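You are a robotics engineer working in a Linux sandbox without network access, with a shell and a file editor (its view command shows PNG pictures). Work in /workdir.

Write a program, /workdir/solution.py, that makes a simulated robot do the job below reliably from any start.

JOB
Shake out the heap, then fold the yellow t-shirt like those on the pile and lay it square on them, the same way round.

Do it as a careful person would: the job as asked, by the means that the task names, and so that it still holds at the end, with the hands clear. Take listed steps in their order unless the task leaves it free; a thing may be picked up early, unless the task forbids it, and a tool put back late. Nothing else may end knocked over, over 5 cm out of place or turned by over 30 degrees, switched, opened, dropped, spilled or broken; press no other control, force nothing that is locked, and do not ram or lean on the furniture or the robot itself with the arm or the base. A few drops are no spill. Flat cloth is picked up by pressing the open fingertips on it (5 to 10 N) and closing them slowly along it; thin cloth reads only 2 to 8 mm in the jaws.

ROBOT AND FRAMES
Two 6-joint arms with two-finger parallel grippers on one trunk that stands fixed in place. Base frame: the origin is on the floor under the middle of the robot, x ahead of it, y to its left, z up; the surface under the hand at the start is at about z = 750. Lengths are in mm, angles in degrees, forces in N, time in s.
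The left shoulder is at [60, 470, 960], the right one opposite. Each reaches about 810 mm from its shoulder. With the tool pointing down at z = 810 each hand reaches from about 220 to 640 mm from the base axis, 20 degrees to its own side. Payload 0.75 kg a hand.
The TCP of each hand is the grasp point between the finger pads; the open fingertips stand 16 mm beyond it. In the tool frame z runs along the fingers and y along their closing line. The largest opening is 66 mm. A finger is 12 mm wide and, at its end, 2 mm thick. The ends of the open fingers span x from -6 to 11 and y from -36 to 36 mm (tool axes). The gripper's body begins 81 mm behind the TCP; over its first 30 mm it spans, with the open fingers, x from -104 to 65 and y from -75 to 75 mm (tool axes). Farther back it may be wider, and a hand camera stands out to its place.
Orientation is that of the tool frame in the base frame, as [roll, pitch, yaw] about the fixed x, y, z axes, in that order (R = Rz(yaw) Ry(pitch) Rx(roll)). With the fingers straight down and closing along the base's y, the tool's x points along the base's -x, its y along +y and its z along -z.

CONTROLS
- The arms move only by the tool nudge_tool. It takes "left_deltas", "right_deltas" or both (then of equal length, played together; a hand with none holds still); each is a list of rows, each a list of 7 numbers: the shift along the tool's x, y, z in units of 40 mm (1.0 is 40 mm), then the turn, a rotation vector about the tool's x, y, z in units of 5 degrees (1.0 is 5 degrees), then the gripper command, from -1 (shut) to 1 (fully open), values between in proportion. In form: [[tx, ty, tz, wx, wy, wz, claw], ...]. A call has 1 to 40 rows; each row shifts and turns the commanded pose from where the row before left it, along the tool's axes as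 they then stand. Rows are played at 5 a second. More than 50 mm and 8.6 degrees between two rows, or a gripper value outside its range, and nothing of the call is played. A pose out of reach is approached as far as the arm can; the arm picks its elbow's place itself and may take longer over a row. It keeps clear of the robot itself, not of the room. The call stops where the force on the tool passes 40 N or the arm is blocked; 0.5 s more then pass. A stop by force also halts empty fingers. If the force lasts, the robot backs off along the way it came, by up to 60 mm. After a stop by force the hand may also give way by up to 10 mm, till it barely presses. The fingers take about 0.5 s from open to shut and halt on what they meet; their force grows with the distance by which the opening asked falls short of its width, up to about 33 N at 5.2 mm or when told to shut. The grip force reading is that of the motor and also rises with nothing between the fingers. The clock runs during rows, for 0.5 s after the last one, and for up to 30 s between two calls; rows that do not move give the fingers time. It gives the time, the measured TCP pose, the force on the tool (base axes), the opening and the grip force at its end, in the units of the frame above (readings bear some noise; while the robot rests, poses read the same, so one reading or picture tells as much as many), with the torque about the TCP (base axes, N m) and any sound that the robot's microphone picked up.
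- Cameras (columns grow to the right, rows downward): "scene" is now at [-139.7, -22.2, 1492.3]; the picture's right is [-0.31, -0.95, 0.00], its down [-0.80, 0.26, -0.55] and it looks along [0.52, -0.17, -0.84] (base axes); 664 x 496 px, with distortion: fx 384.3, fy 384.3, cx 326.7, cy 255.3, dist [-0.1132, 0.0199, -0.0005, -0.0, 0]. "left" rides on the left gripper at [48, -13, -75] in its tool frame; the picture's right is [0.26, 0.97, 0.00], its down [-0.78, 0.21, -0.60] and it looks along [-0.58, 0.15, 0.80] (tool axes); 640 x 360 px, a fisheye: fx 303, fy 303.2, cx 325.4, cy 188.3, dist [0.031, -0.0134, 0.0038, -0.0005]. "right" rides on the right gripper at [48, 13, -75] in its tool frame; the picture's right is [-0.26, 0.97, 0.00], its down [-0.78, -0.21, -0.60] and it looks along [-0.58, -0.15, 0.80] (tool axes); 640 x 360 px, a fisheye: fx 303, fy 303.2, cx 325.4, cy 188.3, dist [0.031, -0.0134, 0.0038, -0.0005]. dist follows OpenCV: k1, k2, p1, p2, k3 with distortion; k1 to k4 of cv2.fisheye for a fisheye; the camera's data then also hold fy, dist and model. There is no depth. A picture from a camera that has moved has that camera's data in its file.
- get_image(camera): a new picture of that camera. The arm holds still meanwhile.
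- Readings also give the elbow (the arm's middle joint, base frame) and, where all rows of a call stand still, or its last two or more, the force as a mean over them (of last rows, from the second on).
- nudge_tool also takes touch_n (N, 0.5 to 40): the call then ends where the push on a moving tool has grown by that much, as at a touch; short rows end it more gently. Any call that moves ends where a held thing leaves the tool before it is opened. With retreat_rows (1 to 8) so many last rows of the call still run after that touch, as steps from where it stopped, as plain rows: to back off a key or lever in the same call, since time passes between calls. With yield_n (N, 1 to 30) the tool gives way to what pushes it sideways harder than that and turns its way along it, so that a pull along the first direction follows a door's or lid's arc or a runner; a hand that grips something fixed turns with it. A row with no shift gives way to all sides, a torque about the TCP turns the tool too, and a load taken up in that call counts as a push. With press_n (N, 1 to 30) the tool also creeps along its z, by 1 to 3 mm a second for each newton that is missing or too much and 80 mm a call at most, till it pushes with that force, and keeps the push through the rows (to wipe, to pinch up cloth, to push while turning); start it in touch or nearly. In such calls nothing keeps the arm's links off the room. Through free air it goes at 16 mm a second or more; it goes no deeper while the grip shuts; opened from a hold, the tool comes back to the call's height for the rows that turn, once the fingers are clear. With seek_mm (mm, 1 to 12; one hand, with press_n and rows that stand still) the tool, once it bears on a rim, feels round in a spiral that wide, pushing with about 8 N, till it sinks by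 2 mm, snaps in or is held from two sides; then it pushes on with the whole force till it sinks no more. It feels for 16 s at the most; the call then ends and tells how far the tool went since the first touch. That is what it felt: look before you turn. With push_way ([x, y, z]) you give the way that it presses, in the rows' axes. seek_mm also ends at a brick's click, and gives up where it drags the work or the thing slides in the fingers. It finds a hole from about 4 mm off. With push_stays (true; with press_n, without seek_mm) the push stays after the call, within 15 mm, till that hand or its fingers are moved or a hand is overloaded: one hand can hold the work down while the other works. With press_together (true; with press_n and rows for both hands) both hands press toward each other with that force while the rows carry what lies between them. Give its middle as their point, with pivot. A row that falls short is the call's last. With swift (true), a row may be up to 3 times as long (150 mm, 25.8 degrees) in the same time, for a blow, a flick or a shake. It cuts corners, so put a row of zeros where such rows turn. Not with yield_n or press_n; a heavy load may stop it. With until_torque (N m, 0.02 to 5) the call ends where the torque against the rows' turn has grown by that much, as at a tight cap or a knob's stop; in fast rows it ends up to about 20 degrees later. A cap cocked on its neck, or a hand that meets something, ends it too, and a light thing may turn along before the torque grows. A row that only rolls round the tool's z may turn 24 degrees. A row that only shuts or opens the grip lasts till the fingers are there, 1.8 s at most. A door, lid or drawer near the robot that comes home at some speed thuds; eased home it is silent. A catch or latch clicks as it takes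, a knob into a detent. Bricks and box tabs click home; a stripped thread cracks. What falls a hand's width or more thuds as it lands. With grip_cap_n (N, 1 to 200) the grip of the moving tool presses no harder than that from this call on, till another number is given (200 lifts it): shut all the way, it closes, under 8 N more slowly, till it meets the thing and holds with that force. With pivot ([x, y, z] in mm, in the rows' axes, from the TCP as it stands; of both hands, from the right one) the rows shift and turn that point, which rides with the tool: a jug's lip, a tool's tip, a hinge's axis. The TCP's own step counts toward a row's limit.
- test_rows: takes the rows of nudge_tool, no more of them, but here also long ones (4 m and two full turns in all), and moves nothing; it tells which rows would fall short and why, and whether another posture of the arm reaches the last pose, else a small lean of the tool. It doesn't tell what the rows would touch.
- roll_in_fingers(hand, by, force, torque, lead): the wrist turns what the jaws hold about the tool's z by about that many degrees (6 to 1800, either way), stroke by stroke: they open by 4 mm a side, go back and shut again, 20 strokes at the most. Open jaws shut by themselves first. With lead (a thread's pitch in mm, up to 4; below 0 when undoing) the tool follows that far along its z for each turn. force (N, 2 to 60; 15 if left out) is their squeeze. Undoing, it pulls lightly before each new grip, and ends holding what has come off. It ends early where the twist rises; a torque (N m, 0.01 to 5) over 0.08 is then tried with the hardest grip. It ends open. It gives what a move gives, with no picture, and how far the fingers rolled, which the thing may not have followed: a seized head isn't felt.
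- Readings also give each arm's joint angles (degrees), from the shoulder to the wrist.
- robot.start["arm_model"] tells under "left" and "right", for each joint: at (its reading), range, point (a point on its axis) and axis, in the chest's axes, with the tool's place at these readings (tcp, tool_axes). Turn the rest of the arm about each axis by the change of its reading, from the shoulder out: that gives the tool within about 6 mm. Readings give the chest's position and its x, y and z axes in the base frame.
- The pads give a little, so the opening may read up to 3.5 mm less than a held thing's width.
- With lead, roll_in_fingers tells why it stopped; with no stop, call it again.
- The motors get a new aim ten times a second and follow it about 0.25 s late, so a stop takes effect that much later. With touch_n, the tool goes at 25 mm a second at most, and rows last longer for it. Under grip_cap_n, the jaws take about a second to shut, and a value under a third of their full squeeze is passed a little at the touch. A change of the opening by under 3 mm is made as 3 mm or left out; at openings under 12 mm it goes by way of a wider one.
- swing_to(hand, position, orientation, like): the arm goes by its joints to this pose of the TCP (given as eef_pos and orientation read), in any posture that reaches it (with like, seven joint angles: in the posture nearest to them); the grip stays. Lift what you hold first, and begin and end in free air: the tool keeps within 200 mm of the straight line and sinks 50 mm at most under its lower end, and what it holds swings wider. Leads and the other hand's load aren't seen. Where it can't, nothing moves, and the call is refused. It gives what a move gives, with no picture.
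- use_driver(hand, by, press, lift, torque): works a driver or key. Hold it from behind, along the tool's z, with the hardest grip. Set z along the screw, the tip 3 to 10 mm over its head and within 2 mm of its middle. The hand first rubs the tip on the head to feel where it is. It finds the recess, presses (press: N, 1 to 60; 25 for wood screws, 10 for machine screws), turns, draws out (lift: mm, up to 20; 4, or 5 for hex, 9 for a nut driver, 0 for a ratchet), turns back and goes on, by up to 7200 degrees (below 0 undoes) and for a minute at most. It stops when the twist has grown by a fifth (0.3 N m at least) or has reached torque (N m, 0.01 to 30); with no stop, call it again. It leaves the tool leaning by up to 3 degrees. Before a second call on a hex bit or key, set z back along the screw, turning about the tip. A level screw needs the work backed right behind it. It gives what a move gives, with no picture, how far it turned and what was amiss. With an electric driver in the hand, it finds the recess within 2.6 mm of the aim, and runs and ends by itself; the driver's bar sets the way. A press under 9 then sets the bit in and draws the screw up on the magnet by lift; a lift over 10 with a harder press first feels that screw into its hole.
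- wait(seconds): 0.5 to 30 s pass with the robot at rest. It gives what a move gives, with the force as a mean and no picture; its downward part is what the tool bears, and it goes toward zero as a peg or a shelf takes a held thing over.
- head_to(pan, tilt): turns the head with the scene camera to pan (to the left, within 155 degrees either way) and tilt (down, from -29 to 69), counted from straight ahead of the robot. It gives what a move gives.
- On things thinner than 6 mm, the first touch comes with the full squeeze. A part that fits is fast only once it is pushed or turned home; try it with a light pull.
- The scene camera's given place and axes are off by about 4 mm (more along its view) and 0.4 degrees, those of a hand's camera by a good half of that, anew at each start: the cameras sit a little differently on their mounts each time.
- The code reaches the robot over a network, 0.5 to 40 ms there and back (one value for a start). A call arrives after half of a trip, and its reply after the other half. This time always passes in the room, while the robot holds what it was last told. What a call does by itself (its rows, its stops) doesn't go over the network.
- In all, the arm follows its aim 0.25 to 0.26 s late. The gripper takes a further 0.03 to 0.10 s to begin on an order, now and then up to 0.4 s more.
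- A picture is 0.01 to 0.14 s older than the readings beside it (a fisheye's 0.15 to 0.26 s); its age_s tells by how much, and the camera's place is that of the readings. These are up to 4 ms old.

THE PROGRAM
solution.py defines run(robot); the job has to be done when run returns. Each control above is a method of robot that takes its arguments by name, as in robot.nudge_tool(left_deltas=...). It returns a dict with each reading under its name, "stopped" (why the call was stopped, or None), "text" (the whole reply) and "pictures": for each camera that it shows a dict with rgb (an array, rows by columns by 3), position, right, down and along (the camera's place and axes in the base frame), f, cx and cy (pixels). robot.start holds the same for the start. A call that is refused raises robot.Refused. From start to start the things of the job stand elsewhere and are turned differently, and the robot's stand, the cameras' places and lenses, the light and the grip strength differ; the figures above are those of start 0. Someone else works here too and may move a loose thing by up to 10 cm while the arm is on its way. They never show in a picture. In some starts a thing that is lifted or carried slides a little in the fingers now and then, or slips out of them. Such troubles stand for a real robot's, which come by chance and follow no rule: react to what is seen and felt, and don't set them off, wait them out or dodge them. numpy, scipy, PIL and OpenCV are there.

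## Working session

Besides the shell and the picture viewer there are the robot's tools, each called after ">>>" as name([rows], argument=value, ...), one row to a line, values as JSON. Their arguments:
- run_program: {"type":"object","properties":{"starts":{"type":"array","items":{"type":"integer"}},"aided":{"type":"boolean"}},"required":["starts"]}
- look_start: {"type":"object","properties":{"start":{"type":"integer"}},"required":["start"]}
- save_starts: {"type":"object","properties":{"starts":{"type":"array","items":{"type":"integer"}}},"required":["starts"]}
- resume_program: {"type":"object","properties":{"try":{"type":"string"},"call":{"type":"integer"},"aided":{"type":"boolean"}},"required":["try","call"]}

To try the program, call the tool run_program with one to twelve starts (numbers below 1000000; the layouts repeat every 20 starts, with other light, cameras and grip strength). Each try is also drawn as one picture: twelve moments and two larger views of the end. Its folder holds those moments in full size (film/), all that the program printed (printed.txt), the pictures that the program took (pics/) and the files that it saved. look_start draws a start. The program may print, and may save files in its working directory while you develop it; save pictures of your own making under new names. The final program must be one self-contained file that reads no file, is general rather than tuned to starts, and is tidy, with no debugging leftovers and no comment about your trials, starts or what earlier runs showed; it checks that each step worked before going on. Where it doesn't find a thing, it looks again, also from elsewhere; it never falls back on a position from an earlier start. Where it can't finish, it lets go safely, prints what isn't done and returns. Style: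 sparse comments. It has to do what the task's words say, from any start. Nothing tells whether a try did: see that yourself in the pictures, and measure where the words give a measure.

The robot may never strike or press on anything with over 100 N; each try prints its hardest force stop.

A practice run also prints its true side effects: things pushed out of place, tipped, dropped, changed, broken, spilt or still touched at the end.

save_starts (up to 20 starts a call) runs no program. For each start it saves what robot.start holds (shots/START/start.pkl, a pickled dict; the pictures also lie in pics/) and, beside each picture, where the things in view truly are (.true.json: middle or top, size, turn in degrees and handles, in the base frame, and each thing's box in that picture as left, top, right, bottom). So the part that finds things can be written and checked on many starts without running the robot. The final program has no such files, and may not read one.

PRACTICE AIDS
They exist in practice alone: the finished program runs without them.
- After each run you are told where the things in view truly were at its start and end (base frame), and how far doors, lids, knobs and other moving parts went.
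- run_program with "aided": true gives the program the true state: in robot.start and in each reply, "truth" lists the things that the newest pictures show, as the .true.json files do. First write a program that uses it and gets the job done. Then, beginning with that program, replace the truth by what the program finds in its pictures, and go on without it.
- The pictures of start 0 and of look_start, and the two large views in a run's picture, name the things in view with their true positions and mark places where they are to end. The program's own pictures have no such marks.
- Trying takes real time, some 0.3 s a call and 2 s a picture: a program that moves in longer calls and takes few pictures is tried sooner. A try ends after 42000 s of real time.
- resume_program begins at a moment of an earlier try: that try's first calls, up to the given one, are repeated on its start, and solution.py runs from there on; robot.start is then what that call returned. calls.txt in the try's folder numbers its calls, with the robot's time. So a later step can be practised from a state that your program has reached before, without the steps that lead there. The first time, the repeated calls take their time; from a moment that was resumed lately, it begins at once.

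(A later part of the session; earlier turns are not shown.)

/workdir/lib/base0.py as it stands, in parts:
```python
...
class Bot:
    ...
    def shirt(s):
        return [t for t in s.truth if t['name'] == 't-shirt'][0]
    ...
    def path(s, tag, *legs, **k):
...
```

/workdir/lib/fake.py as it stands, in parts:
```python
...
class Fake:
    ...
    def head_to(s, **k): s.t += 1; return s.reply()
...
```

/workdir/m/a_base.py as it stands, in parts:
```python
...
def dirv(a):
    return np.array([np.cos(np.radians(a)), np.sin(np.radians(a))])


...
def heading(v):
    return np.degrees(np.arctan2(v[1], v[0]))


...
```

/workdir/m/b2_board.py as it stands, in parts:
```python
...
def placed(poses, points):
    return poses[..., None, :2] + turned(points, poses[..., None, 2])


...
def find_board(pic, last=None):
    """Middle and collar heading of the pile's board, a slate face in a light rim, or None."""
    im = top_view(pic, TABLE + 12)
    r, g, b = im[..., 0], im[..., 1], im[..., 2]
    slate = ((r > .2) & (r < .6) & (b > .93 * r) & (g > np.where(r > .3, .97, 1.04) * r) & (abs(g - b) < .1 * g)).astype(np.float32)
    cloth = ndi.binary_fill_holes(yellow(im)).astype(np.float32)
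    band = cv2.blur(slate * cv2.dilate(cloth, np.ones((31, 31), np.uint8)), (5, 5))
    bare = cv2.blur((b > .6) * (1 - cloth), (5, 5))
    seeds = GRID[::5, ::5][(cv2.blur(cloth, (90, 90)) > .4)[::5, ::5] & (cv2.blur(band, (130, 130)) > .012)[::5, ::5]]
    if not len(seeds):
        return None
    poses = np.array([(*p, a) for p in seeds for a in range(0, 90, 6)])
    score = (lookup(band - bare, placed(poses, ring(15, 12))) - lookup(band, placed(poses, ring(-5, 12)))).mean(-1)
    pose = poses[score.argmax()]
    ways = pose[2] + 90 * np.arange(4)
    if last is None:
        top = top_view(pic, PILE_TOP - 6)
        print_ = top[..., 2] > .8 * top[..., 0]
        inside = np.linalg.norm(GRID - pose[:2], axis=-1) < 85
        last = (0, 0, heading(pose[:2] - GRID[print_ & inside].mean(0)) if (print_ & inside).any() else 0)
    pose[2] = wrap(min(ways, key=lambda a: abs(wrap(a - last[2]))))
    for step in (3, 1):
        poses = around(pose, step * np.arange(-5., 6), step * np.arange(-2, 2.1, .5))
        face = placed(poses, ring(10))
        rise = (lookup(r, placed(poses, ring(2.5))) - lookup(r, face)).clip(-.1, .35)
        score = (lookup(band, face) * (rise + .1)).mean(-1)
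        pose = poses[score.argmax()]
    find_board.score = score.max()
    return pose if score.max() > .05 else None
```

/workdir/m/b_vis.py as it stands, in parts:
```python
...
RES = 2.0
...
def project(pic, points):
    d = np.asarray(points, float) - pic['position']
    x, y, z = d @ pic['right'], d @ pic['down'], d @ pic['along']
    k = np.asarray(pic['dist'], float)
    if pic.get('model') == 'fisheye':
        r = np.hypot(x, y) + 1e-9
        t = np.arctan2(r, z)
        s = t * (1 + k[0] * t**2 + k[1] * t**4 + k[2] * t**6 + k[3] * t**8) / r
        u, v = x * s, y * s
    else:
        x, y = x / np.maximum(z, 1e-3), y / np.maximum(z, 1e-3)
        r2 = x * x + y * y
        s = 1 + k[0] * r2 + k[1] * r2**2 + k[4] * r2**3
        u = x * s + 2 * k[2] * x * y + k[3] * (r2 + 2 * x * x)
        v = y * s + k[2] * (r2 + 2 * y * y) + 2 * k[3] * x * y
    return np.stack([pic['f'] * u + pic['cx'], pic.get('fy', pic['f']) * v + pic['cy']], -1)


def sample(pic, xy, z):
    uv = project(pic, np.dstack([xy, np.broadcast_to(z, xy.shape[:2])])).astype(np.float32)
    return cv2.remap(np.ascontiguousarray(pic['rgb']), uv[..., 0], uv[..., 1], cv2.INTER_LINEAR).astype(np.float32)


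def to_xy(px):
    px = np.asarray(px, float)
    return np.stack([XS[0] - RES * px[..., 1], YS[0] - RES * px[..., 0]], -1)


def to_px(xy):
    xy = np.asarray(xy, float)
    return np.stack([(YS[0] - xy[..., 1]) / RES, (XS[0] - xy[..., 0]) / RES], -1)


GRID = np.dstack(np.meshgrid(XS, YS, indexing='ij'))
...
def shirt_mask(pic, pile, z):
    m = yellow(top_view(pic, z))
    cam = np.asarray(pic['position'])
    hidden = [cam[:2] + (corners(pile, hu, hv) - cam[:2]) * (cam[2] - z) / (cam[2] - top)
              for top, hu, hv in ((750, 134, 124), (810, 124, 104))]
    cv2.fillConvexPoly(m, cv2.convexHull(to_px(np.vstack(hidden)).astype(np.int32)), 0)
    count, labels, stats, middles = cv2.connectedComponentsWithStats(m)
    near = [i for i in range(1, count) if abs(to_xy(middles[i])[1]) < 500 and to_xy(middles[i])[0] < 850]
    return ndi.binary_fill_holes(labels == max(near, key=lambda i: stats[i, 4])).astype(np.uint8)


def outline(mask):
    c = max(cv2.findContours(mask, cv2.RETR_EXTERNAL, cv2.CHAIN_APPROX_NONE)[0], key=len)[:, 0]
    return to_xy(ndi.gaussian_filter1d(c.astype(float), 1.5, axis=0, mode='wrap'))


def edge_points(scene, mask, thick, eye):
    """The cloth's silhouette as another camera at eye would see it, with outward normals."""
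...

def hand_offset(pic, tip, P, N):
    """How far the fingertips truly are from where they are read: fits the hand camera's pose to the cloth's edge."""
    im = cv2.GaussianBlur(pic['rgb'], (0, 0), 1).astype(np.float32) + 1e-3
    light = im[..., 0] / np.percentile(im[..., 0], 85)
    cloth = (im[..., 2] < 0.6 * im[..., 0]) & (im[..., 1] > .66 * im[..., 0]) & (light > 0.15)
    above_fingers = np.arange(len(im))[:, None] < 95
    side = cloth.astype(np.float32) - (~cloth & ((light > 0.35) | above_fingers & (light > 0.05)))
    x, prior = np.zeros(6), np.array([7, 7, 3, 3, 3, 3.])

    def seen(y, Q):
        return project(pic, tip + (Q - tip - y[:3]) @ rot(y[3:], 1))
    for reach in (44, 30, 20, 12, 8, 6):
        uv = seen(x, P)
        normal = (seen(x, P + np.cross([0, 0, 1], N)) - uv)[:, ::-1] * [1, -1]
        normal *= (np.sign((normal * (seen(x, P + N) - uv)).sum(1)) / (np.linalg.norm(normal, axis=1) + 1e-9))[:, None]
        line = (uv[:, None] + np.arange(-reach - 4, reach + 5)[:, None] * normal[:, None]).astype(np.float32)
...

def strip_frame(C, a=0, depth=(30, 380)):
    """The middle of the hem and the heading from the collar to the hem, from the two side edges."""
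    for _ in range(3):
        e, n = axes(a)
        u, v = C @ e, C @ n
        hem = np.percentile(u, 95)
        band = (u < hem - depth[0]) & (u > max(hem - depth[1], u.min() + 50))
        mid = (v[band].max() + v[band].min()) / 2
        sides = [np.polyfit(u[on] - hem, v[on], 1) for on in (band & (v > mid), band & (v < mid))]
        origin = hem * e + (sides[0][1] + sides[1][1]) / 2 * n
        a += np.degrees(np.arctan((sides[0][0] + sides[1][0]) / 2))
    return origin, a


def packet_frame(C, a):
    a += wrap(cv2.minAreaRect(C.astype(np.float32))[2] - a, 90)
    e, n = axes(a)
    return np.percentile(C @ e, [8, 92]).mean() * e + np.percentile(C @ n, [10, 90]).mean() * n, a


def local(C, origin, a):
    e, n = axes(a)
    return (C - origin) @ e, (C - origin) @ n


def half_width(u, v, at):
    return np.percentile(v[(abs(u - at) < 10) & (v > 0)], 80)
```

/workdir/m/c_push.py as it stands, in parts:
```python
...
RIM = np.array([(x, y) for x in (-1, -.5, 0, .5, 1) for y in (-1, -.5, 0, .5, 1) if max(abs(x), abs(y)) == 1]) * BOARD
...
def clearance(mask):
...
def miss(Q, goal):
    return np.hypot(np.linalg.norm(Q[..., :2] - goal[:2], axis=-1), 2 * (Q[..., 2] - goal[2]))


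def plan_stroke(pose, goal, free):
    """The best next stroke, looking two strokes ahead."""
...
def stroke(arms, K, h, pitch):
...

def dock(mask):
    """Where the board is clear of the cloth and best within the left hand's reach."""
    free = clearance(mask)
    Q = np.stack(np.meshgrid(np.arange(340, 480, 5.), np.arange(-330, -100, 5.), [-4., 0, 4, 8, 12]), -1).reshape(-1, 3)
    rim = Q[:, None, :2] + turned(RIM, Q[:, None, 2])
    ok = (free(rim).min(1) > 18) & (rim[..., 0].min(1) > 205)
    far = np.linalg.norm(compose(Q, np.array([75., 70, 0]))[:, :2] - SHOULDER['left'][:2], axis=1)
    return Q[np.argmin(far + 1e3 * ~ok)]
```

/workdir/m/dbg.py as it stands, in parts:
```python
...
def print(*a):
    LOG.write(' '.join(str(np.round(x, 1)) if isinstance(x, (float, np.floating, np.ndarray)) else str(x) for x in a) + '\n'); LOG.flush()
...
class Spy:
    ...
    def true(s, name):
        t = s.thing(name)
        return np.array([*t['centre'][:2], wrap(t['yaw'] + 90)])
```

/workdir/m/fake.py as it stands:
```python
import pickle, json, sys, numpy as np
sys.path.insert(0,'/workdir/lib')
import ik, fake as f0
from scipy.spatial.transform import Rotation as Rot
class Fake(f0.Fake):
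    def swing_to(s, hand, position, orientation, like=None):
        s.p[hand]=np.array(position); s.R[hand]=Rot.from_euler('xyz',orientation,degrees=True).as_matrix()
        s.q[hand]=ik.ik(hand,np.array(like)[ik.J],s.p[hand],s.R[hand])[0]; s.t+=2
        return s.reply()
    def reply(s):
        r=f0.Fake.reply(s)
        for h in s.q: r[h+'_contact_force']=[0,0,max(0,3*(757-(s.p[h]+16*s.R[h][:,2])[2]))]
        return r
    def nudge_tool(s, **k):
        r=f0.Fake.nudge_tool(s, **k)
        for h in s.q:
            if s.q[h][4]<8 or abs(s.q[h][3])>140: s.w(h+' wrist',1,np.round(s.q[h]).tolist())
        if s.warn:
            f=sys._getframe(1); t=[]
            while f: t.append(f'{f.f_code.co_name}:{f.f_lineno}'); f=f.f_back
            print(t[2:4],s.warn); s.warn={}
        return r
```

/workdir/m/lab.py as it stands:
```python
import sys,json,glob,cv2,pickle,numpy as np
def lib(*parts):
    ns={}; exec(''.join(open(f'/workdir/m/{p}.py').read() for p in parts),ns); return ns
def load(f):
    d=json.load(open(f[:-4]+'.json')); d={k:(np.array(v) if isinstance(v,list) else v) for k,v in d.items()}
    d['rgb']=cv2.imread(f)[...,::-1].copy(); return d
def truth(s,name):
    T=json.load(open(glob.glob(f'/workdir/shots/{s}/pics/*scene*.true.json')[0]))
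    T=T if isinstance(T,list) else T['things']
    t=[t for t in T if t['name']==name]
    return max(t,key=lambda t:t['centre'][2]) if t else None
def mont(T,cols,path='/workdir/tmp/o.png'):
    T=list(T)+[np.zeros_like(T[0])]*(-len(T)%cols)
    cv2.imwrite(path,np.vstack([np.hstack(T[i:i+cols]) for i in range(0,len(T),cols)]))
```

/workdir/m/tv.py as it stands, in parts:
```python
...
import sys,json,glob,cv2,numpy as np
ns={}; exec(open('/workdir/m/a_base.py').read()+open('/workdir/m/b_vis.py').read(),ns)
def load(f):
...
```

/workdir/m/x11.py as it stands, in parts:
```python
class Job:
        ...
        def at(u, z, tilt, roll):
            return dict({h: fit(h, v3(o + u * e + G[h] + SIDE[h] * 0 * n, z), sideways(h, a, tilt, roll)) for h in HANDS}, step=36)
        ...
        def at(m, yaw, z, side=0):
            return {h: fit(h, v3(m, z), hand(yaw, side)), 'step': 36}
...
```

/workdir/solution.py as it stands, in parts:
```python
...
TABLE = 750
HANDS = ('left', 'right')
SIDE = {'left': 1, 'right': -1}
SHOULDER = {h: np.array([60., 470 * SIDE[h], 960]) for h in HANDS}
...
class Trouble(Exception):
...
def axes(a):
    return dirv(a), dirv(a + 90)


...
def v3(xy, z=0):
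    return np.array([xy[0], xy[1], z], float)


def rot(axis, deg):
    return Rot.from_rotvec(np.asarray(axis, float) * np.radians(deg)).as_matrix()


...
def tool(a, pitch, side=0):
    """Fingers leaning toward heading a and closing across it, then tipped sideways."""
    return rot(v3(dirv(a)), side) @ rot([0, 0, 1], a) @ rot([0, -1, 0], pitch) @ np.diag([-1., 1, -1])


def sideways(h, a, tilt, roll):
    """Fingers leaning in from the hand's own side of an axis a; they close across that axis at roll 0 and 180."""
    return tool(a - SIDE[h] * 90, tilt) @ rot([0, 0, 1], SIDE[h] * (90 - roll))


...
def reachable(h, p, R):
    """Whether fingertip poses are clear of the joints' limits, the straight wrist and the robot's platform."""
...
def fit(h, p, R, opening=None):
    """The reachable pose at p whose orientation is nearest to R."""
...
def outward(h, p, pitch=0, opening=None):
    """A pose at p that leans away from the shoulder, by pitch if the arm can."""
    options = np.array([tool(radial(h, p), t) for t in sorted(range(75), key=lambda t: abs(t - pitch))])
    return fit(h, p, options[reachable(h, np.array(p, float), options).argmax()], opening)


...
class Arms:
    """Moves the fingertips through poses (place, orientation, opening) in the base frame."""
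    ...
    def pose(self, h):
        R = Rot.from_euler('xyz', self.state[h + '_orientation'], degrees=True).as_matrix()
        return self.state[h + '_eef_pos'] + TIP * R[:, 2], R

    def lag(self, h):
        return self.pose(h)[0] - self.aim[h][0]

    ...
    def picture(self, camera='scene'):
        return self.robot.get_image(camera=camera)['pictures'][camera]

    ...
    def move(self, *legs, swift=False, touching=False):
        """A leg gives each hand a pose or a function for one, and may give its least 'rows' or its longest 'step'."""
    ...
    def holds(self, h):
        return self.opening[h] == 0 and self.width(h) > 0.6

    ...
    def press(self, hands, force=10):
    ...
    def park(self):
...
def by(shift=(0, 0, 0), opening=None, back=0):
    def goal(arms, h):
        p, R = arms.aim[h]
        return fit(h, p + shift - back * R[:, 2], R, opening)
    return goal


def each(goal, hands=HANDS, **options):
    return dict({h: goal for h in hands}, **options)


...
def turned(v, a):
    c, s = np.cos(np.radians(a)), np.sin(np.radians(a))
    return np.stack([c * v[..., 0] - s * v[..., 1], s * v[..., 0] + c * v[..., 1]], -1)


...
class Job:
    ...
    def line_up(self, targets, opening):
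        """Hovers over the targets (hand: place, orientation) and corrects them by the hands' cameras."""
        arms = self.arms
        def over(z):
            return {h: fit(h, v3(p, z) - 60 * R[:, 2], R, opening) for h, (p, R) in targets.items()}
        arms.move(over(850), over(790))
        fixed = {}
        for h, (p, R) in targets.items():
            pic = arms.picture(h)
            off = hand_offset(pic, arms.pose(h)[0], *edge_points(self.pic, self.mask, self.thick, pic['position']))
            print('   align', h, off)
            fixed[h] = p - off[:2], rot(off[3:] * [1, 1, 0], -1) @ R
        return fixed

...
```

View /workdir/tmp/o.png

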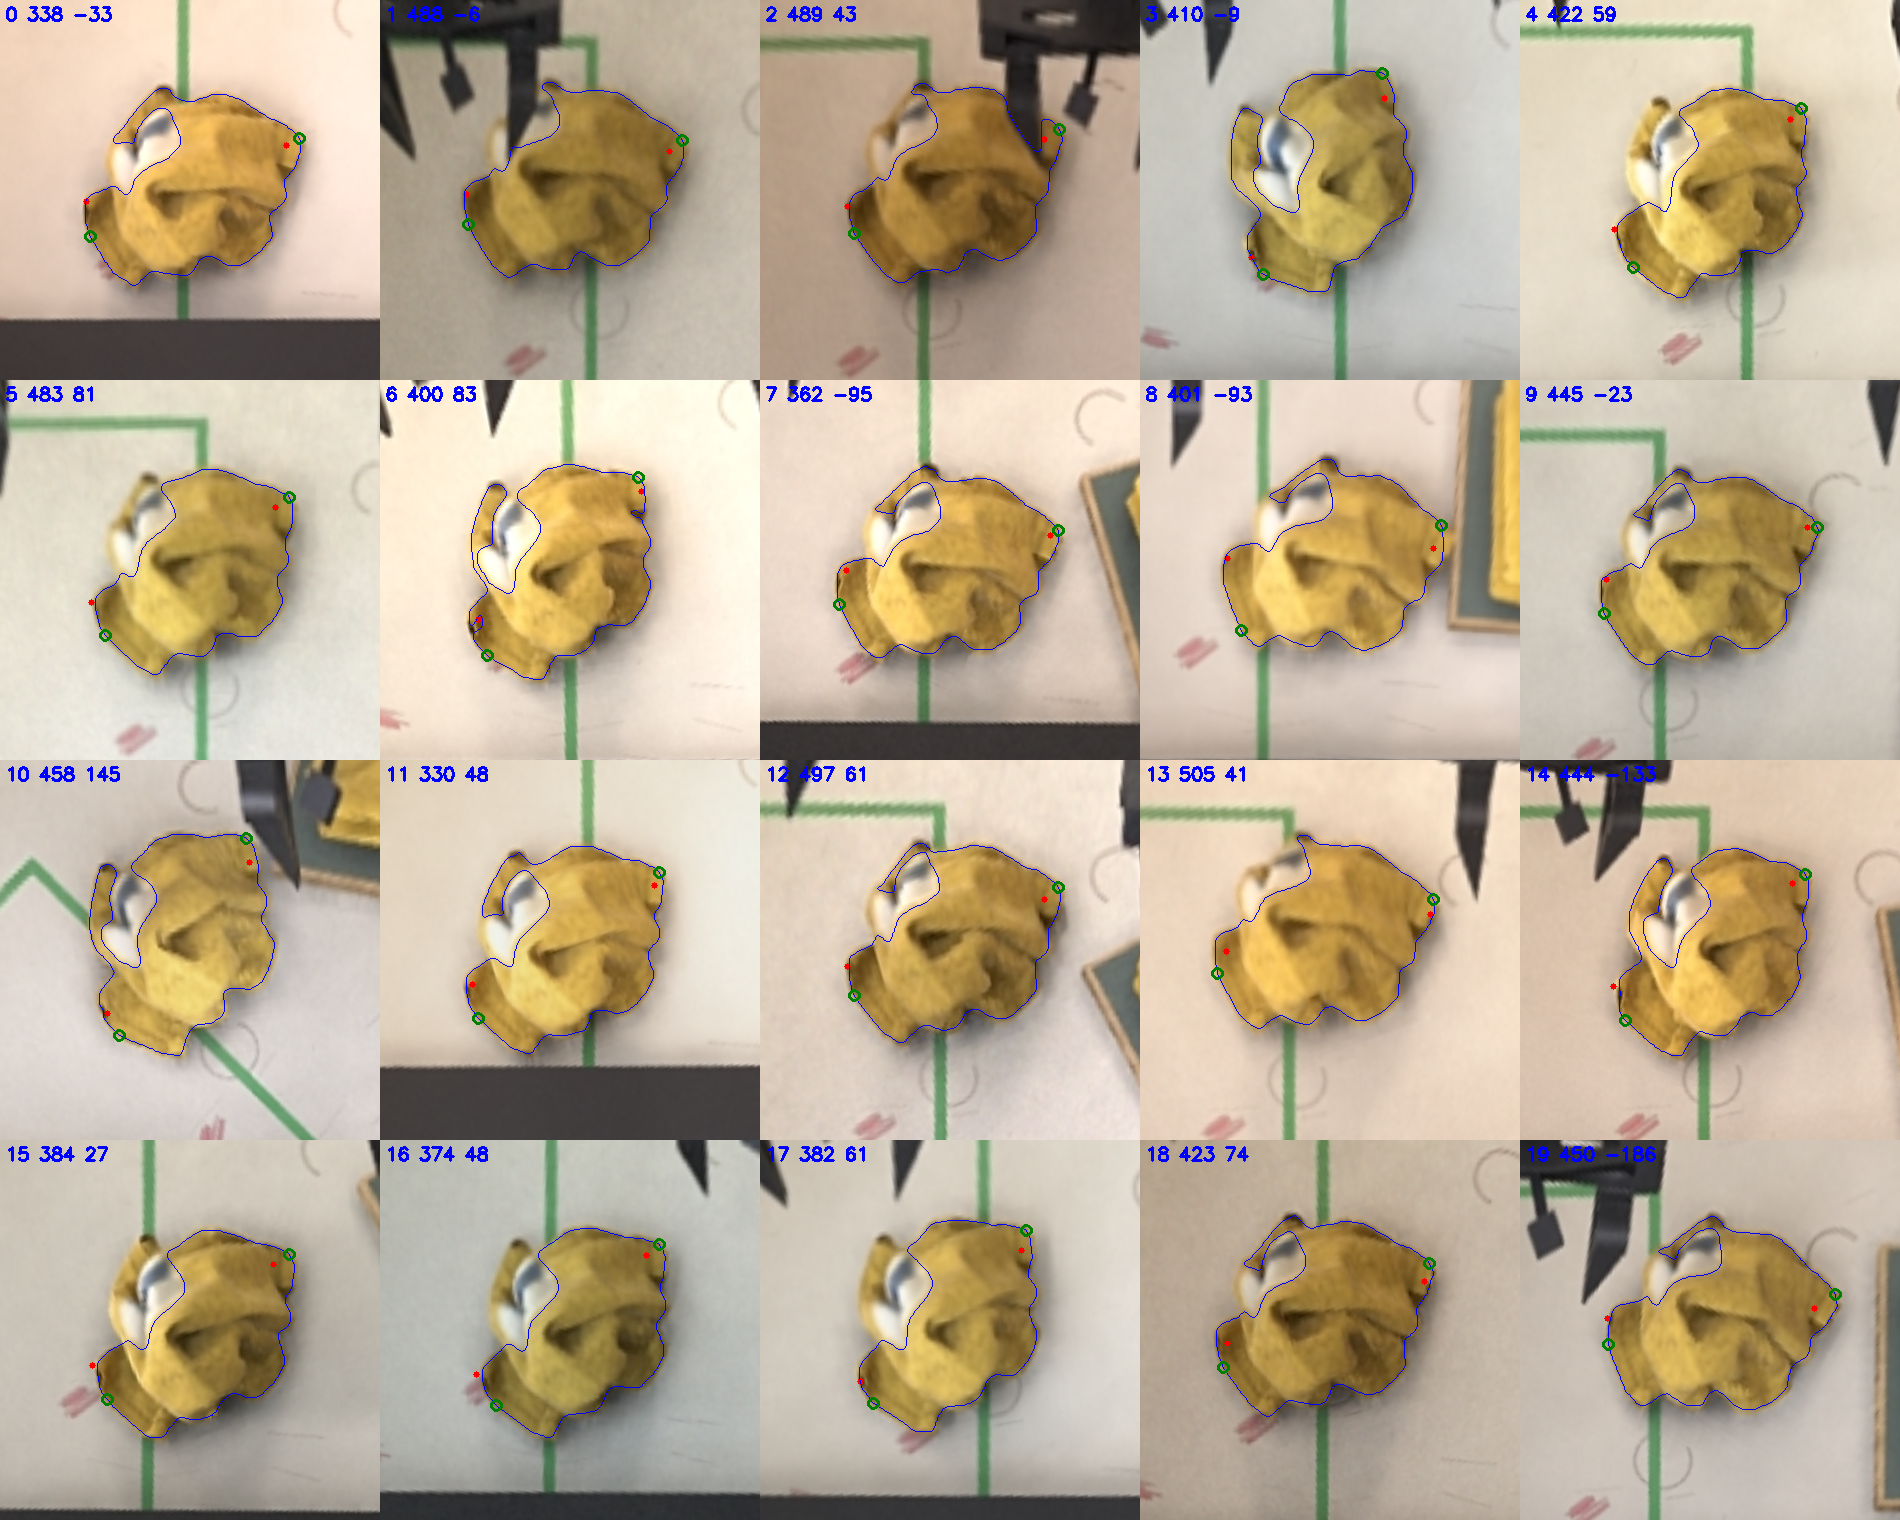

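```bash
cd /workdir; cp -r m tmp/m_before_full; python3 - <<'E'
s=open('m/b2_board.py').read()
s=s.replace("    find_board.score = score.max()\n","")
open('m/b2_board.py','w').write(s)
s=open('m/b_vis.py').read()
s=s.replace("""    near = [i for i in range(1, count) if abs(to_xy(middles[i])[1]) < 500 and to_xy(middles[i])[0] < 850]
    return ndi.binary_fill_holes(labels == max(near, key=lambda i: stats[i, 4])).astype(np.uint8)
""","""    near = [i for i in range(1, count)
            if abs(to_xy(middles[i])[1]) < 500 and to_xy(middles[i])[0] < 850 and stats[i, 4] > 1500]
    return ndi.binary_fill_holes(labels == max(near, key=lambda i: stats[i, 4], default=-1)).astype(np.uint8)
""")
s=s.replace("def hand_offset(",'''def cloth_or_ground(pic):
    """1 where a hand's camera shows cloth, -1 where it shows the table, 0 on the fingers."""
    im = cv2.GaussianBlur(pic['rgb'], (0, 0), 1).astype(np.float32) + 1e-3
    light = im[..., 0] / np.percentile(im[..., 0], 85)
    cloth = (im[..., 2] < 0.6 * im[..., 0]) & (im[..., 1] > .66 * im[..., 0]) & (light > 0.15)
    above_fingers = np.arange(len(im))[:, None] < 95
    return cloth.astype(np.float32) - (~cloth & ((light > 0.35) | above_fingers & (light > 0.05)))


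def find_tip(pic, guess, way, z):
    """The cloth's outermost point along way near guess, in a hand's picture, or None."""
    xy = guess + np.dstack(np.meshgrid(*[np.arange(-45., 46)] * 2))
    cloth = ndi.binary_opening(sample(dict(pic, rgb=cloth_or_ground(pic)), xy, z) > .5, np.ones((5, 5)))
    P = xy[cloth & (np.linalg.norm(xy - guess, axis=-1) < 42)]
    if len(P) < 100:
        return None
    tip = P[P @ way > (P @ way).max() - 2].mean(0)
    return tip if np.linalg.norm(tip - guess) < 35 else None


def hand_offset(''')
i=s.index("    im = cv2.GaussianBlur(pic['rgb'], (0, 0), 1)",s.index("def hand_offset")); j=s.index("    x, prior = ")
s=s[:i]+"    side = cloth_or_ground(pic)\n"+s[j:]
s=s.replace("def strip_frame(",'''def far_ends(C):
    """The two points of an outline that lie farthest apart, each with the way it points."""
    apart = np.linalg.norm(C[:, None] - C, axis=-1)
    right, left = sorted(C[list(np.unravel_index(apart.argmax(), apart.shape))], key=lambda p: p[1])
    a = heading(left - right)
    near = C[np.linalg.norm(C - left, axis=1) < 50]
    return {'left': (near[(near @ dirv(a - 50)).argmax()], dirv(a - 50), -9 * dirv(a - 10)),
            'right': (right, -dirv(a), 12 * dirv(a))}


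def find_hem(C, depth=120):
    """How well the outline shows a hem, a straight edge of the body's width with square corners, and its heading."""
    def cover(t, off, low, high):
        best, i = np.zeros(12), (t - low) / (high - low) * 12
        on = (i >= 0) & (i < 12)
        np.maximum.at(best, i[on].astype(int), np.exp(-(off[on] / 9) ** 2))
        return best.mean()
    found = [(0, 0)]
    for a in range(-180, 180, 3):
        u, v = local(C, 0, a)
        top = np.percentile(u, 93)
        band = v[(u > top - depth) & (u < top - 25)]
        if len(band) < 20 or np.ptp(band) < 250:
            continue
        mid = (band.max() + band.min()) / 2
        left, right = np.median(band[band > mid]), np.median(band[band < mid])
        edge = u[(u > top - 30) & (v < left - 20) & (v > right + 20)]
        if 250 < left - right < 360 and len(edge) >= 20:
            hem = np.median(edge)
            sides = cover(u, v - left, hem - depth, hem - 15) * cover(u, v - right, hem - depth, hem - 15)
            found.append(((cover(v, u - hem, right + 15, left - 15) ** 2 * sides) ** .25, a))
    return max(found)


def hem_corners(C, a):
    u = C @ dirv(a)
    edge = C[u > np.percentile(u, 93) - 60]
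    ways = sorted((dirv(a + 45), dirv(a - 45)), key=lambda way: -way[1])
    return {h: (edge[(edge @ way).argmax()], way, -13 * way) for h, way in zip(HANDS, ways)}


def strip_frame(''')
open('m/b_vis.py','w').write(s)
E
python3 - <<'E'
import sys; sys.path.insert(0,'/workdir/m')
from lab import *
n=lib('a_base','b_vis','b2_board'); np.set_printoptions(precision=0,suppress=True)
for s in (0,1,3,4,7,8,9,11,13,14,15,19):
    F=sorted(glob.glob(f'/workdir/runs/008_start{s}/pics/*scene.png')); b=truth(s,'shirt board'); pile=np.array([*b['centre'][:2],b['yaw']+90]); o=[]
    for f in (F[0],F[1],F[3]):
        m=n['shirt_mask'](load(f),pile,754); C=n['outline'](m); sc,a=n['find_hem'](C); o.append('%.2f %d area %d'%(sc,a,m.sum()*4/1000))
    org,a=n['strip_frame'](C,0,(30,180)); u,v=n['local'](C,org,a)
    try: w=[n['half_width'](u,sg*v,at) for at in (-30,-130,-230,-310,-385) for sg in (1,-1)]
    except Exception: w=[]
    t=truth(s,'t-shirt'); E=n['far_ends'](n['outline'](n['shirt_mask'](load(F[0]),pile,765)))
    print(s,o,org,round(a),round(u.min()),np.array(w),'ends',E['left'][0]+E['left'][2]-t['own_corners'][3][:2],E['right'][0]+E['right'][2]-t['own_corners'][2][:2])
E
```

```text
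0 ['0.00 0 area 27', '0.96 6 area 89', '0.98 3 area 137'] [649.  15.] 6 -437 [156. 154. 155. 156. 159. 155. 212. 214. 143. 164.] ends [-27. -10.] [-2. -1.]
1 ['0.00 0 area 28', '0.97 -3 area 94', '1.00 -9 area 141'] [642.  -8.] -9 -432 [161. 161. 160. 159. 159. 159. 186. 233. 146. 159.] ends [  2. -10.] [-1. -2.]
3 ['0.00 0 area 26', '0.97 -15 area 88', '0.99 0 area 144'] [653. -16.] -1 -436 [156. 156. 156. 157. 157. 155. 238. 230. 163. 150.] ends [10. -4.] [9. 7.]
4 ['0.00 0 area 25', '0.97 -24 area 89', '0.98 -6 area 138'] [637.  27.] -4 -428 [156. 153. 155. 156. 160. 154. 202. 226. 146. 131.] ends [  2. -13.] [-4. -2.]
7 ['0.00 0 area 27', '0.95 6 area 92', '0.97 -9 area 135'] [658.  79.] 27 -457 [117.  34. 189. 167. 293. 136. 262.  81. 213.  53.] ends [-3. -3.] [-5.  5.]
8 ['0.00 0 area 27', '0.97 -21 area 93', '0.99 -6 area 142'] [636.   8.] -5 -432 [157. 156. 158. 158. 162. 157. 220. 210. 162. 166.] ends [-28.  -6.] [11.  4.]
9 ['0.00 0 area 27', '0.98 -15 area 89', '0.40 63 area 34'] [ 593. -248.] -21 -407 [ 14.  28.  31.  31.  47.  61.  43. 150.   7.  87.] ends [-4. -7.] [-5.  3.]
11 ['0.00 0 area 27', '0.97 -24 area 90', '0.97 -6 area 141'] [645.  10.] -8 -434 [158. 161. 159. 158. 160. 159. 203. 236. 165. 140.] ends [ 2. -3.] [-0.  4.]
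13 ['0.00 0 area 28', '0.94 6 area 87', '0.98 -6 area 135'] [644.   7.] -4 -425 [159. 157. 159. 160. 159. 156. 192. 185. 163. 148.] ends [ 9. -1.] [5. 9.]
14 ['0.00 0 area 26', '0.98 -18 area 86', '0.98 -9 area 138'] [636.  -4.] -8 -436 [160. 161. 159. 159. 159. 158. 197. 193. 164. 144.] ends [  5. -14.] [-5. -3.]
15 ['0.00 0 area 25', '0.94 6 area 95', '0.94 -6 area 137'] [646.  41.] -2 -441 [154. 153. 156. 156. 157. 157. 213. 197. 154. 179.] ends [  1. -15.] [-4. -7.]
19 ['0.00 0 area 28', '0.98 -18 area 88', '0.98 6 area 139'] [647.  15.] 6 -432 [157. 155. 159. 159. 163. 157. 208. 201. 165. 142.] ends [  2. -15.] [ 4. -8.]
```

```bash
cd /workdir; python3 - <<'E'
s=open('m/b_vis.py').read()
s=s.replace("'right': (right, -dirv(a), 12 * dirv(a))}","'right': (right, -dirv(a), 9 * dirv(a))}")
open('m/b_vis.py','w').write(s)
s=open('m/c_push.py').read()
i=s.index('def dock(')
s=s[:i]+'''def places(xs, ys, turns, free, gap):
    Q = np.stack(np.meshgrid(xs, ys, turns), -1).reshape(-1, 3).astype(float)
    rim = placed(Q, RIM)
    return Q[(free(rim).min(1) > gap) & (rim[..., 0].min(1) > 208)]


def aside(board, free):
    """The nearest place for the board that leaves room to spread the shirt."""
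    Q = places(np.arange(340, 600, 10), np.arange(-460, -250, 10), np.arange(-30, 31, 5), free, 30)
    return Q[np.argmin(miss(Q, board) + .5 * miss(Q, np.array([360, -250, 5])))]


def stretch_of_left(Q):
    """How far the left hand has to reach to lay the shirt on a board."""
    return np.linalg.norm(placed(Q, np.array([[140., 70], [-20, 70]])) - SHOULDER['left'][:2], axis=-1).max(-1)


def dock(free):
    Q = places(np.arange(340, 480, 5), np.arange(-400, -100, 5), np.arange(0, 25, 4), free, 20)
    return Q[np.argmin(stretch_of_left(Q))]
'''
open('m/c_push.py','w').write(s)
E
cat > m/d_job.py <<'E'


# ---------------------------------------------------------------- the job

HEM = np.array([640., 15])
FLAT_SHIRT = np.array([(10, 165), (-270, 165), (-290, 205), (-430, 205),
                       (-430, -205), (-290, -205), (-270, -165), (10, -165)])


def pair(middle, half, z, pitch, a=0):
    return {h: outward(h, v3(middle + SIDE[h] * half * dirv(a + 90), z), pitch) for h in HANDS}


def other(h):
    return HANDS[h == 'left']


class Job:
    def __init__(self, robot):
        self.robot, self.arms = robot, Arms(robot)
        self.board = self.home = self.pic = self.mask = None
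        self.thick, self.pushed, self.laid = 8, False, False

    def survey(self, thick=8):
        """Finds the board and the shirt with the hands out of the way, turning the head if one is missing."""
        for pan in (None, -20, 20, 0):
            if pan is not None:
                self.robot.head_to(pan=pan, tilt=50)
            pic = self.arms.picture()
            board = find_board(pic, self.board)
            print('board', board, 'true', self.robot.true('shirt board'))  #D
            if board is None:
                continue
            self.board = board
            if not self.pushed:
                self.home = board
            if self.laid:
                self.pic, self.mask = pic, np.zeros(GRID.shape[:2], np.uint8)
                return None
            if shirt_mask(pic, board, TABLE).any():
                return self.look(thick, pic)
        raise Trouble('the shirt or the pile is not in sight')

    def look(self, thick, pic=None):
        self.pic, self.thick = pic or self.arms.picture(), thick
        self.mask = shirt_mask(self.pic, self.board, TABLE + thick / 2)
        if not self.mask.any():
            raise Trouble('the shirt is not in sight')
        return outline(self.mask)

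    # -- the board

    def slide_board(self, goal, there, thick):
        """Pushes the board toward goal(free) till there(board) holds, and tells whether it does."""
        for _ in range(7):
            self.survey(thick)
            free = clearance(self.mask)
            plan = not there(self.board) and plan_stroke(self.board, goal(free), free)
            print('goal', goal(free), 'plan', plan and (plan[0][0], plan[0][-1], plan[1:]))  #D
            if not plan:
                break
            self.pushed = True
            stroke(self.arms, *plan)
            self.arms.park()
        return there(self.board)

    def make_room(self):
        area = np.zeros(GRID.shape[:2], np.uint8)
        room = clearance(cv2.fillPoly(area, [to_px(HEM + FLAT_SHIRT).astype(np.int32)], 1))
        return self.slide_board(lambda _: aside(self.board, room), lambda Q: room(placed(Q, RIM)).min() > 6, 24)

    def push_back(self):
        if self.pushed and not self.slide_board(lambda _: self.home, lambda Q: miss(Q, self.home) < 24, 24):
            if miss(self.board, self.home) > 42:
                raise Trouble('the pile is not back in its place')

    # -- gripping

    def hover(self, targets, opening, gap):
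        self.arms.move(*[{h: fit(h, v3(p, z) - gap * R[:, 2], R, opening) for h, (p, R) in targets.items()}
                         for z in (855, TABLE + 20 + gap / 3)])

    def line_up(self, targets, opening):
        """Hovers over the targets (hand: place, orientation) and corrects them by the hands' cameras."""
        self.hover(targets, opening, 60)
        fixed = {}
        for h, (p, R) in targets.items():
            pic = self.arms.picture(h)
            edge = edge_points(self.pic, self.mask, self.thick, pic['position'])
            off = hand_offset(pic, self.arms.pose(h)[0], *edge)
            print('   align', h, off)  #D
            fixed[h] = p - off[:2], rot(off[3:] * [1, 1, 0], -1) @ R
        return fixed

    def pinch(self, targets, opening, level):
        """Presses the open fingertips on the cloth and closes them along it; returns the hands left empty."""
        arms, down, slope = self.arms, {}, {}
        for h, (p, R) in targets.items():
            R = fit(h, v3(p, 742), R)[1]
            slope[h] = abs(R[2, 1]) / 2 + .02
            down[h] = v3(p, level + slope[h] * opening), R, opening
        arms.move({h: (p + [0, 0, 28], R, w) for h, (p, R, w) in down.items()}, dict(down, step=20), touching=True)
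        for before, after in ((opening, 16), (16, 0)):
            arms.press(targets)
            closing = {h: by((0, 0, -2 - slope[h] * (before - after)), after) for h in targets}
            arms.move(dict(closing, rows=1 + (before - after) // 16), touching=True)
        arms.move(each(by((0, 0, 2), 0), targets))
        return [h for h in targets if not arms.holds(h)]

    def take(self, targets, inward, opening, level=750):
        """Pinches with both hands; an empty one tries again farther in. Returns where they took hold."""
        targets, empty = dict(targets), HANDS
        for _ in range(3):
            empty = self.pinch({h: targets[h] for h in empty}, opening, level)
            if not empty:
                return {h: p for h, (p, _) in targets.items()}
            self.arms.move(each(by((0, 0, 14), 20), empty), each(by((0, 0, 30), opening), empty))
            targets.update({h: (targets[h][0] + 8 * inward[h], targets[h][1]) for h in empty})
        raise Trouble('the fingers caught no cloth')

    def take_tips(self, tips, opening, z):
        """tips gives each hand a point of the outline, the way it points and the grip's offset from it."""
        targets = {h: (p + offset, outward(h, v3(p + offset, 742), 15)[1]) for h, (p, _, offset) in tips.items()}
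        self.hover(targets, 50, 24)
        for h, (p, way, offset) in tips.items():
            tip = find_tip(self.arms.picture(h), p, way, z)
            print('   tip', h, p, tip)  #D
            if tip is None:
                raise Trouble('the shirt is not where it was seen')
            targets[h] = tip + offset, targets[h][1]
        G = self.take(targets, {h: offset / np.linalg.norm(offset) for h, (_, _, offset) in tips.items()}, opening)
        self.arms.move(each(by((0, 0, 90))))
        self.still_held()
        return np.linalg.norm(G['left'] - G['right']) / 2

    def still_held(self):
        if not all(self.arms.holds(h) for h in HANDS):
            raise Trouble('the cloth slipped from a hand')

    def stretch(self, middle, half, z, pitch, step):
        """Moves the hands apart till the cloth holds them back; returns half their distance."""
        arms = self.arms
        arms.move(pair(middle, half, z, pitch))
        while half < 290:
            half += step
            arms.move(pair(middle, half, z, pitch))
            self.still_held()
            pull = (arms.lag('right') - arms.lag('left'))[1]
            if pull > 16:
                return half - (pull - 8) / 2
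        return half

    def set_down(self):
        """Lays down whatever the hands hold and clears them."""
        arms = self.arms
        holding = [h for h in HANDS if arms.holds(h)]
        arms.move(each(by((0, 0, 30)), [h for h in HANDS if h not in holding] or HANDS))
        if holding:
            arms.move({h: outward(h, v3(arms.aim[h][0], min(arms.aim[h][0][2], 830)), 10) for h in holding})
        arms.move(each(by(opening=30)), each(by((0, 0, 70), back=30)))
        arms.park()

    # -- spreading

    def hang_by_ends(self, C):
        """Stretches the cloth between its two farthest ends and lays it down with the lower edge away from the robot."""
        arms, y = self.arms, HEM[1] + 65
        half = self.take_tips(far_ends(C), 36, TABLE + 8)
        half = self.stretch((480, y), half + 40, 1200, 55, 30)
        arms.move(pair((620, y), half, 1100, 55), pair((290, y), half, 790, 0))
        self.still_held()
        arms.move(each(by(opening=40)), each(by((0, 0, 25), back=50)), each(by((0, 0, 45))))
        arms.park()

    def shake_by_hem(self, C, a):
        """Shakes the shirt by the corners of its hem and draws it out flat, hem away from the robot."""
        arms = self.arms
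        half = self.take_tips(hem_corners(C, a), 38, TABLE + 3)
        half = self.stretch(HEM - [270, 0], half - 10, 1230, 45, 12) - 4

        def at(u, z, pitch=30):
            return pair(HEM + [u, 0], half, z, pitch)
        arms.move(*[leg for z in (1300, 1190, 1300, 1190) for leg in (at(-270, z, 45), {})], at(-270, 1240, 45),
                  swift=True)
        arms.move(at(-420, 1200), {}, at(-380, 1120), at(-60, 830), at(0, 768))
        self.still_held()
        arms.move(each(by(opening=24)), each(by((22, 0, 8))), each(by((0, 0, 60), back=20)))
        arms.park()

    def spread(self):
        """Returns the frame of the shirt once it lies flat on its front."""
        for _ in range(7):
            room = self.make_room()
            C = outline(self.mask)
            score, a = find_hem(C)
            print('hem', score * 100, a, 'area', self.mask.sum() * RES ** 2 / 1000, 'room', room)  #D
            try:
                if score < .75:
                    self.hang_by_ends(C)
                    continue
                C = self.look(8, self.pic)
                origin, a = strip_frame(C, a, (30, 180))
                u, _ = local(C, origin, a)
                if abs(a) < 10 and np.linalg.norm(origin - HEM) < 40 and u.min() < -405 and self.mask.sum() > 31000:
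                    return origin, a
                self.shake_by_hem(C, a)
            except Trouble as trouble:
                print('Trying again:', trouble)
                self.set_down()
        raise Trouble('the shirt would not lie flat')

    # -- folding

    def fold_side(self, far, origin, a, at_hem=77, at_sleeve=94):
        """Folds one side in: the hand of that side takes the hem's corner, the other one the sleeve."""
        arms, near = self.arms, other(far)
        e, n = dirv(a), SIDE[far] * dirv(a + 90)
        u, v = local(self.look(8), origin, a)
        edge = {far: half_width(u, SIDE[far] * v, -35), near: half_width(u, SIDE[far] * v, -310)}
        along = {far: -30, near: -310}
        grip = {far: edge[far] - 4, near: min(edge[near] - 14, 190)}
        inner = {far: grip[far] - 16, near: grip[near] - 8}
        crease = {far: at_hem, near: at_sleeve}
        start = {h: origin + along[h] * e + grip[h] * n for h in HANDS}
        pitches = np.array([tool(a, t) for t in range(41)])
        turn = {far: pitches[reachable(far, v3(origin - 22 * e + 10 * n, 770), pitches).argmax()],
                near: outward(near, v3(start[near], 742))[1]}
        targets = self.line_up({h: (start[h], turn[h]) for h in HANDS}, 32)
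        G = self.take(targets, {h: -n for h in HANDS}, 32)

        def at(h, f, rise, z):
            way = (2 * crease[h] + 18 - inner[h] - grip[h]) * n + 8 * (h == far) * e
            return fit(h, v3(G[h] + f * way, z + rise * min(.85 * (inner[h] - crease[h]), 62)), targets[h][1])
        arms.move(*[dict({h: at(h, *point) for h in HANDS}, step=30)
                    for point in ((.12, .6, 752), (.4, 1, 755), (.75, 1, 755), (1, 0, 768))])
        self.still_held()
        arms.move(each(by(opening=22)), {far: by(v3(-28 * n, 5)), near: by(v3(-15 * n, 12))}, each(by((0, 0, 80))))
        arms.park()

    def fold_half(self, a, want=219):
        """Carries the hem up to the shoulders, turning the hands over with it."""
        arms = self.arms
        C = self.look(14)
        origin, a = strip_frame(C, a)
        (e, n), (u, v) = axes(a), local(C, origin, a)
        print('strip', origin, a, [round(half_width(u, s * v, t)) for t in (-28, -120, -215, -310, -385) for s in (1, -1)])  #D
        targets = {h: (origin - 28 * e + SIDE[h] * (half_width(u, SIDE[h] * v, -28) - 18) * n, sideways(h, a, 15, 180))
                   for h in HANDS}
        G = self.take(self.line_up(targets, 50), {h: -SIDE[h] * n for h in HANDS}, 50, 758)

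        def at(u, z, tilt, roll):
            return dict({h: fit(h, v3(G[h] + (u + 28) * e, z), sideways(h, a, tilt, roll)) for h in HANDS}, step=36)
        arms.move(at(-28, 810, 25, 170), at(-28, 925, 45, 120))
        self.still_held()
        u, v = local(self.look(14), origin, a)
        top = u[abs(v) < 62].min()
        hem = top + 52
        arms.move(at(hem * .4, 905, 50, 90), at(hem * .78, 860, 45, 55), at(hem * .96, 815, 40, 40), at(hem, 783, 36, 36))
        for _ in range(2):
            self.still_held()
            u, v = local(self.look(30), origin, a)
            length = np.median(u[(abs(v) < 55) & (u > top + 150)]) - top
            print('top', top, 'length', length)  #D
            if abs(length - want) < 5:
                break
            hem += 1.5 * np.clip(want - length, -15, 15)
            arms.move(at(hem, 788, 36, 36), at(hem, 783, 36, 36))
        arms.move(each(by((0, 0, 5), 22), rows=2), dict({h: by(v3(SIDE[h] * 42 * n, 4)) for h in HANDS}, step=16),
                  each(by((0, 0, 60), back=30)))
        arms.park()
        return a

    def turn_onto_pile(self, a, opening=60):
        """Lifts the packet by its fold, sets the collar on the pile's far end and lays it down chest up."""
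        arms, C = self.arms, outline(self.mask)
        middle, a = packet_frame(C, a)
        (e, n), (u, v) = axes(a), local(C, middle, a)
        top, grip = u[abs(v) < 62].min(), np.median(u[(u > 60) & (abs(v) < 55)]) + 2 - opening / 2
        half = {h: half_width(u, SIDE[h] * v, grip - 11) - 22 for h in HANDS}
        print('packet', middle, a, 'top', top, 'end', grip + 28, [round(half_width(u, s * v, t)) for t in (-70, -30, 20, 70) for s in (1, -1)])  #D

        def hand(h, a, side=0):
            return tool(a - SIDE[h] * 90, 26 + 4 * SIDE[h], SIDE[h] * side)
        targets = {h: (middle + grip * e + SIDE[h] * half[h] * n, hand(h, a)) for h in HANDS}
        G = self.take(self.line_up(targets, opening), {h: -SIDE[h] * n for h in HANDS}, opening, 760)
        offset = {h: G[h] - middle - grip * e + 2 * SIDE[h] * n for h in HANDS}
        drop = grip - top

        def at(origin, b, u, z, side=0):
            return dict({h: fit(h, v3(origin + u * dirv(b) + turned(offset[h], b - a), z), hand(h, b, side))
                         for h in HANDS}, step=36)
        arms.move(*[at(middle, a, grip - f * drop, z) for f, z in
                    ((.02, 800), (.25, 765 + .65 * drop), (.6, 775 + drop), (.6, 850 + drop))])
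        self.still_held()
        pile, b = self.board[:2], self.board[2]
        arms.move(at(pile, b, 135, 850 + drop), {}, {}, at(pile, b, 132, 822 + drop))
        arms.picture()  #D
        self.still_held()
        arms.move(*[at(pile, b, 135 - 180 * f, 812 + k * drop, -20 * f) for f, k in ((.2, .9), (.52, .68), (.84, .35), (1, .05))])
        arms.picture(); arms.picture('left'); arms.picture('right')  #D
        arms.move(each(by(v3(-4 * dirv(b)), 26), rows=2), each(by(v3(-20 * dirv(b), 4)), step=14),
                  each(by((0, 0, 70), back=30)))
        arms.park()
        self.laid = True

    def do(self):
        self.robot.head_to(pan=0, tilt=50)
        self.arms.park()
        origin, a = self.spread()
        for h in ('right', 'left'):
            self.fold_side(h, origin, a)
        a = self.fold_half(a)
        if not self.slide_board(dock, lambda Q: stretch_of_left(Q) < 775, 24) and stretch_of_left(self.board) > 800:
            raise Trouble('the pile could not be brought within reach of both hands')
        self.turn_onto_pile(a)
        self.push_back()
        self.inspect()  #D


def run(robot):
    robot = Spy(robot)  #D
    job = Job(robot)
    try:
        job.do()
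    except Trouble as trouble:
        print('Not done:', trouble)
        job.set_down()
E
cat >> m/dbg.py <<'E'

def inspect(job):
    arms = job.arms; b = job.board
    for s in (-1, 1):
        p = v3(b[:2] + s * 70 * dirv(b[2] + 90) + 30 * dirv(b[2]), 990)
        arms.move({'right': outward('right', p, 0, 66)}, swift=True); arms.picture('right')
    arms.park(); arms.picture()
E
sed -i 's/        self.inspect()  #D/        inspect(self)  #D/' m/d_job.py
cat > m/build.py <<'E'
import sys
parts=['a_base','b_vis','b2_board','c_push','d_job']
T=[open(f'/workdir/m/{p}.py').read() for p in parts]
if sys.argv[1]=='final':
    s='\n'.join(l for l in ''.join(T).split('\n') if not l.endswith('#D'))
else:
    s=''.join(T[:-1])+open('/workdir/m/dbg.py').read()+T[-1]+''.join('\n'+open(f).read() for f in sys.argv[2:])
open('/workdir/solution.py','w').write(s)
E
python3 m/build.py dev; cat lib/fake.py
```

```text
import pickle, json, numpy as np, ik
from scipy.spatial.transform import Rotation as Rot
SH = {'left': np.array([60., 470, 960]), 'right': np.array([60., -470, 960])}
BODY = np.array([[x, y, z] for x in (-40, 0, 40) for y in (-75, -37, 0, 37, 75) for z in (-81, -111)] + [[-104, 0, -100], [65, 0, -81], [65, 25, -81], [65, -25, -81], [0, 0, -150], [0, 0, -200]])
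class Fake:
    class Refused(Exception): pass
    def __init__(s, n):
        s.start = pickle.load(open(f'/workdir/shots/{n}/start.pkl', 'rb'))
        s.truth = json.load(open(f'/workdir/shots/{n}/pics/000_scene.true.json'))['things']
        s.start['truth'] = s.truth
        s.p = {h: np.array(s.start[h + '_eef_pos']) for h in SH}
        s.R = {h: Rot.from_euler('xyz', s.start[h + '_orientation'], degrees=True).as_matrix() for h in SH}
        s.q = {h: np.array(s.start[h + '_joint angles'])[ik.J] for h in SH}
        s.g = {h: 1 for h in SH}; s.t = 0; s.warn = {}; s.pic = s.start['pictures']['scene']
    def reply(s):
        r = dict(stopped=None, text='clock: 0', clock=round(s.t, 1), pictures={}, truth=s.truth)
        for h in SH:
            r[h + '_eef_pos'] = list(s.p[h]); r[h + '_orientation'] = list(Rot.from_matrix(s.R[h]).as_euler('xyz', degrees=True))
            r[h + '_contact_force'] = [0, 0, 0]; r[h + '_gripper_width'] = max(3, 33 * (s.g[h] + 1)); r[h + '_finger_force'] = 0
            r[h + '_joint angles'] = list(np.insert(s.q[h], 2, 0))
        return r
    def head_to(s, **k): s.t += 1; return s.reply()
    def wait(s, seconds): s.t += seconds; return s.reply()
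    def test_rows(s, **k): return dict(text='ok')
    def get_image(s, camera): return dict(text='taken', stopped=None, truth=s.truth, pictures={camera: s.pic if camera == 'scene' else s.start['pictures'][camera]})
    def w(s, k, v, info=''):
        if k not in s.warn or v > s.warn[k][0]: s.warn[k] = (round(float(v)), info)
    def nudge_tool(s, left_deltas=None, right_deltas=None, swift=False, **k):
        D = {h: d for h, d in (('left', left_deltas), ('right', right_deltas)) if d is not None}
        n = {len(d) for d in D.values()}; assert len(n) == 1; n = n.pop(); assert 1 <= n <= 40
        for i in range(n):
            for h, d in D.items():
                r = np.array(d[i]); f = 3 if swift else 1
                assert np.linalg.norm(r[:3]) * 40 <= 50 * f and np.linalg.norm(r[3:6]) * 5 <= 8.6 * f and abs(r[6]) <= 1, r
                s.p[h] = s.p[h] + s.R[h] @ r[:3] * 40; s.R[h] = s.R[h] @ Rot.from_rotvec(np.radians(r[3:6] * 5)).as_matrix(); s.g[h] = r[6]
                q, e, pt = ik.ik(h, s.q[h], s.p[h], s.R[h]); at = (i, np.round(s.p[h]).astype(int).tolist(), np.round(q).astype(int).tolist())
                if e > 4: s.w(h + ' short', e, at)
                if np.abs(q - s.q[h]).max() > 35 * f: s.w(h + ' jump', np.abs(q - s.q[h]).max(), at)
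                s.q[h] = q
            box = {h: s.p[h] + BODY @ s.R[h].T for h in SH}
            dd = np.linalg.norm(box['left'][:, None] - box['right'][None], axis=2).min()
            if dd < 45: s.w('hands', -dd, i)
            for h in D:
                B = box[h]
                if B[:, 2].min() < 762: s.w(h + ' low', 762 - B[:, 2].min(), i)
                c = np.minimum(185 - B[:, 0], 850 - B[:, 2]).max()
                if c > 0: s.w(h + ' platform', c, i)
        s.t += n * .2 + .5
        return s.reply()
```

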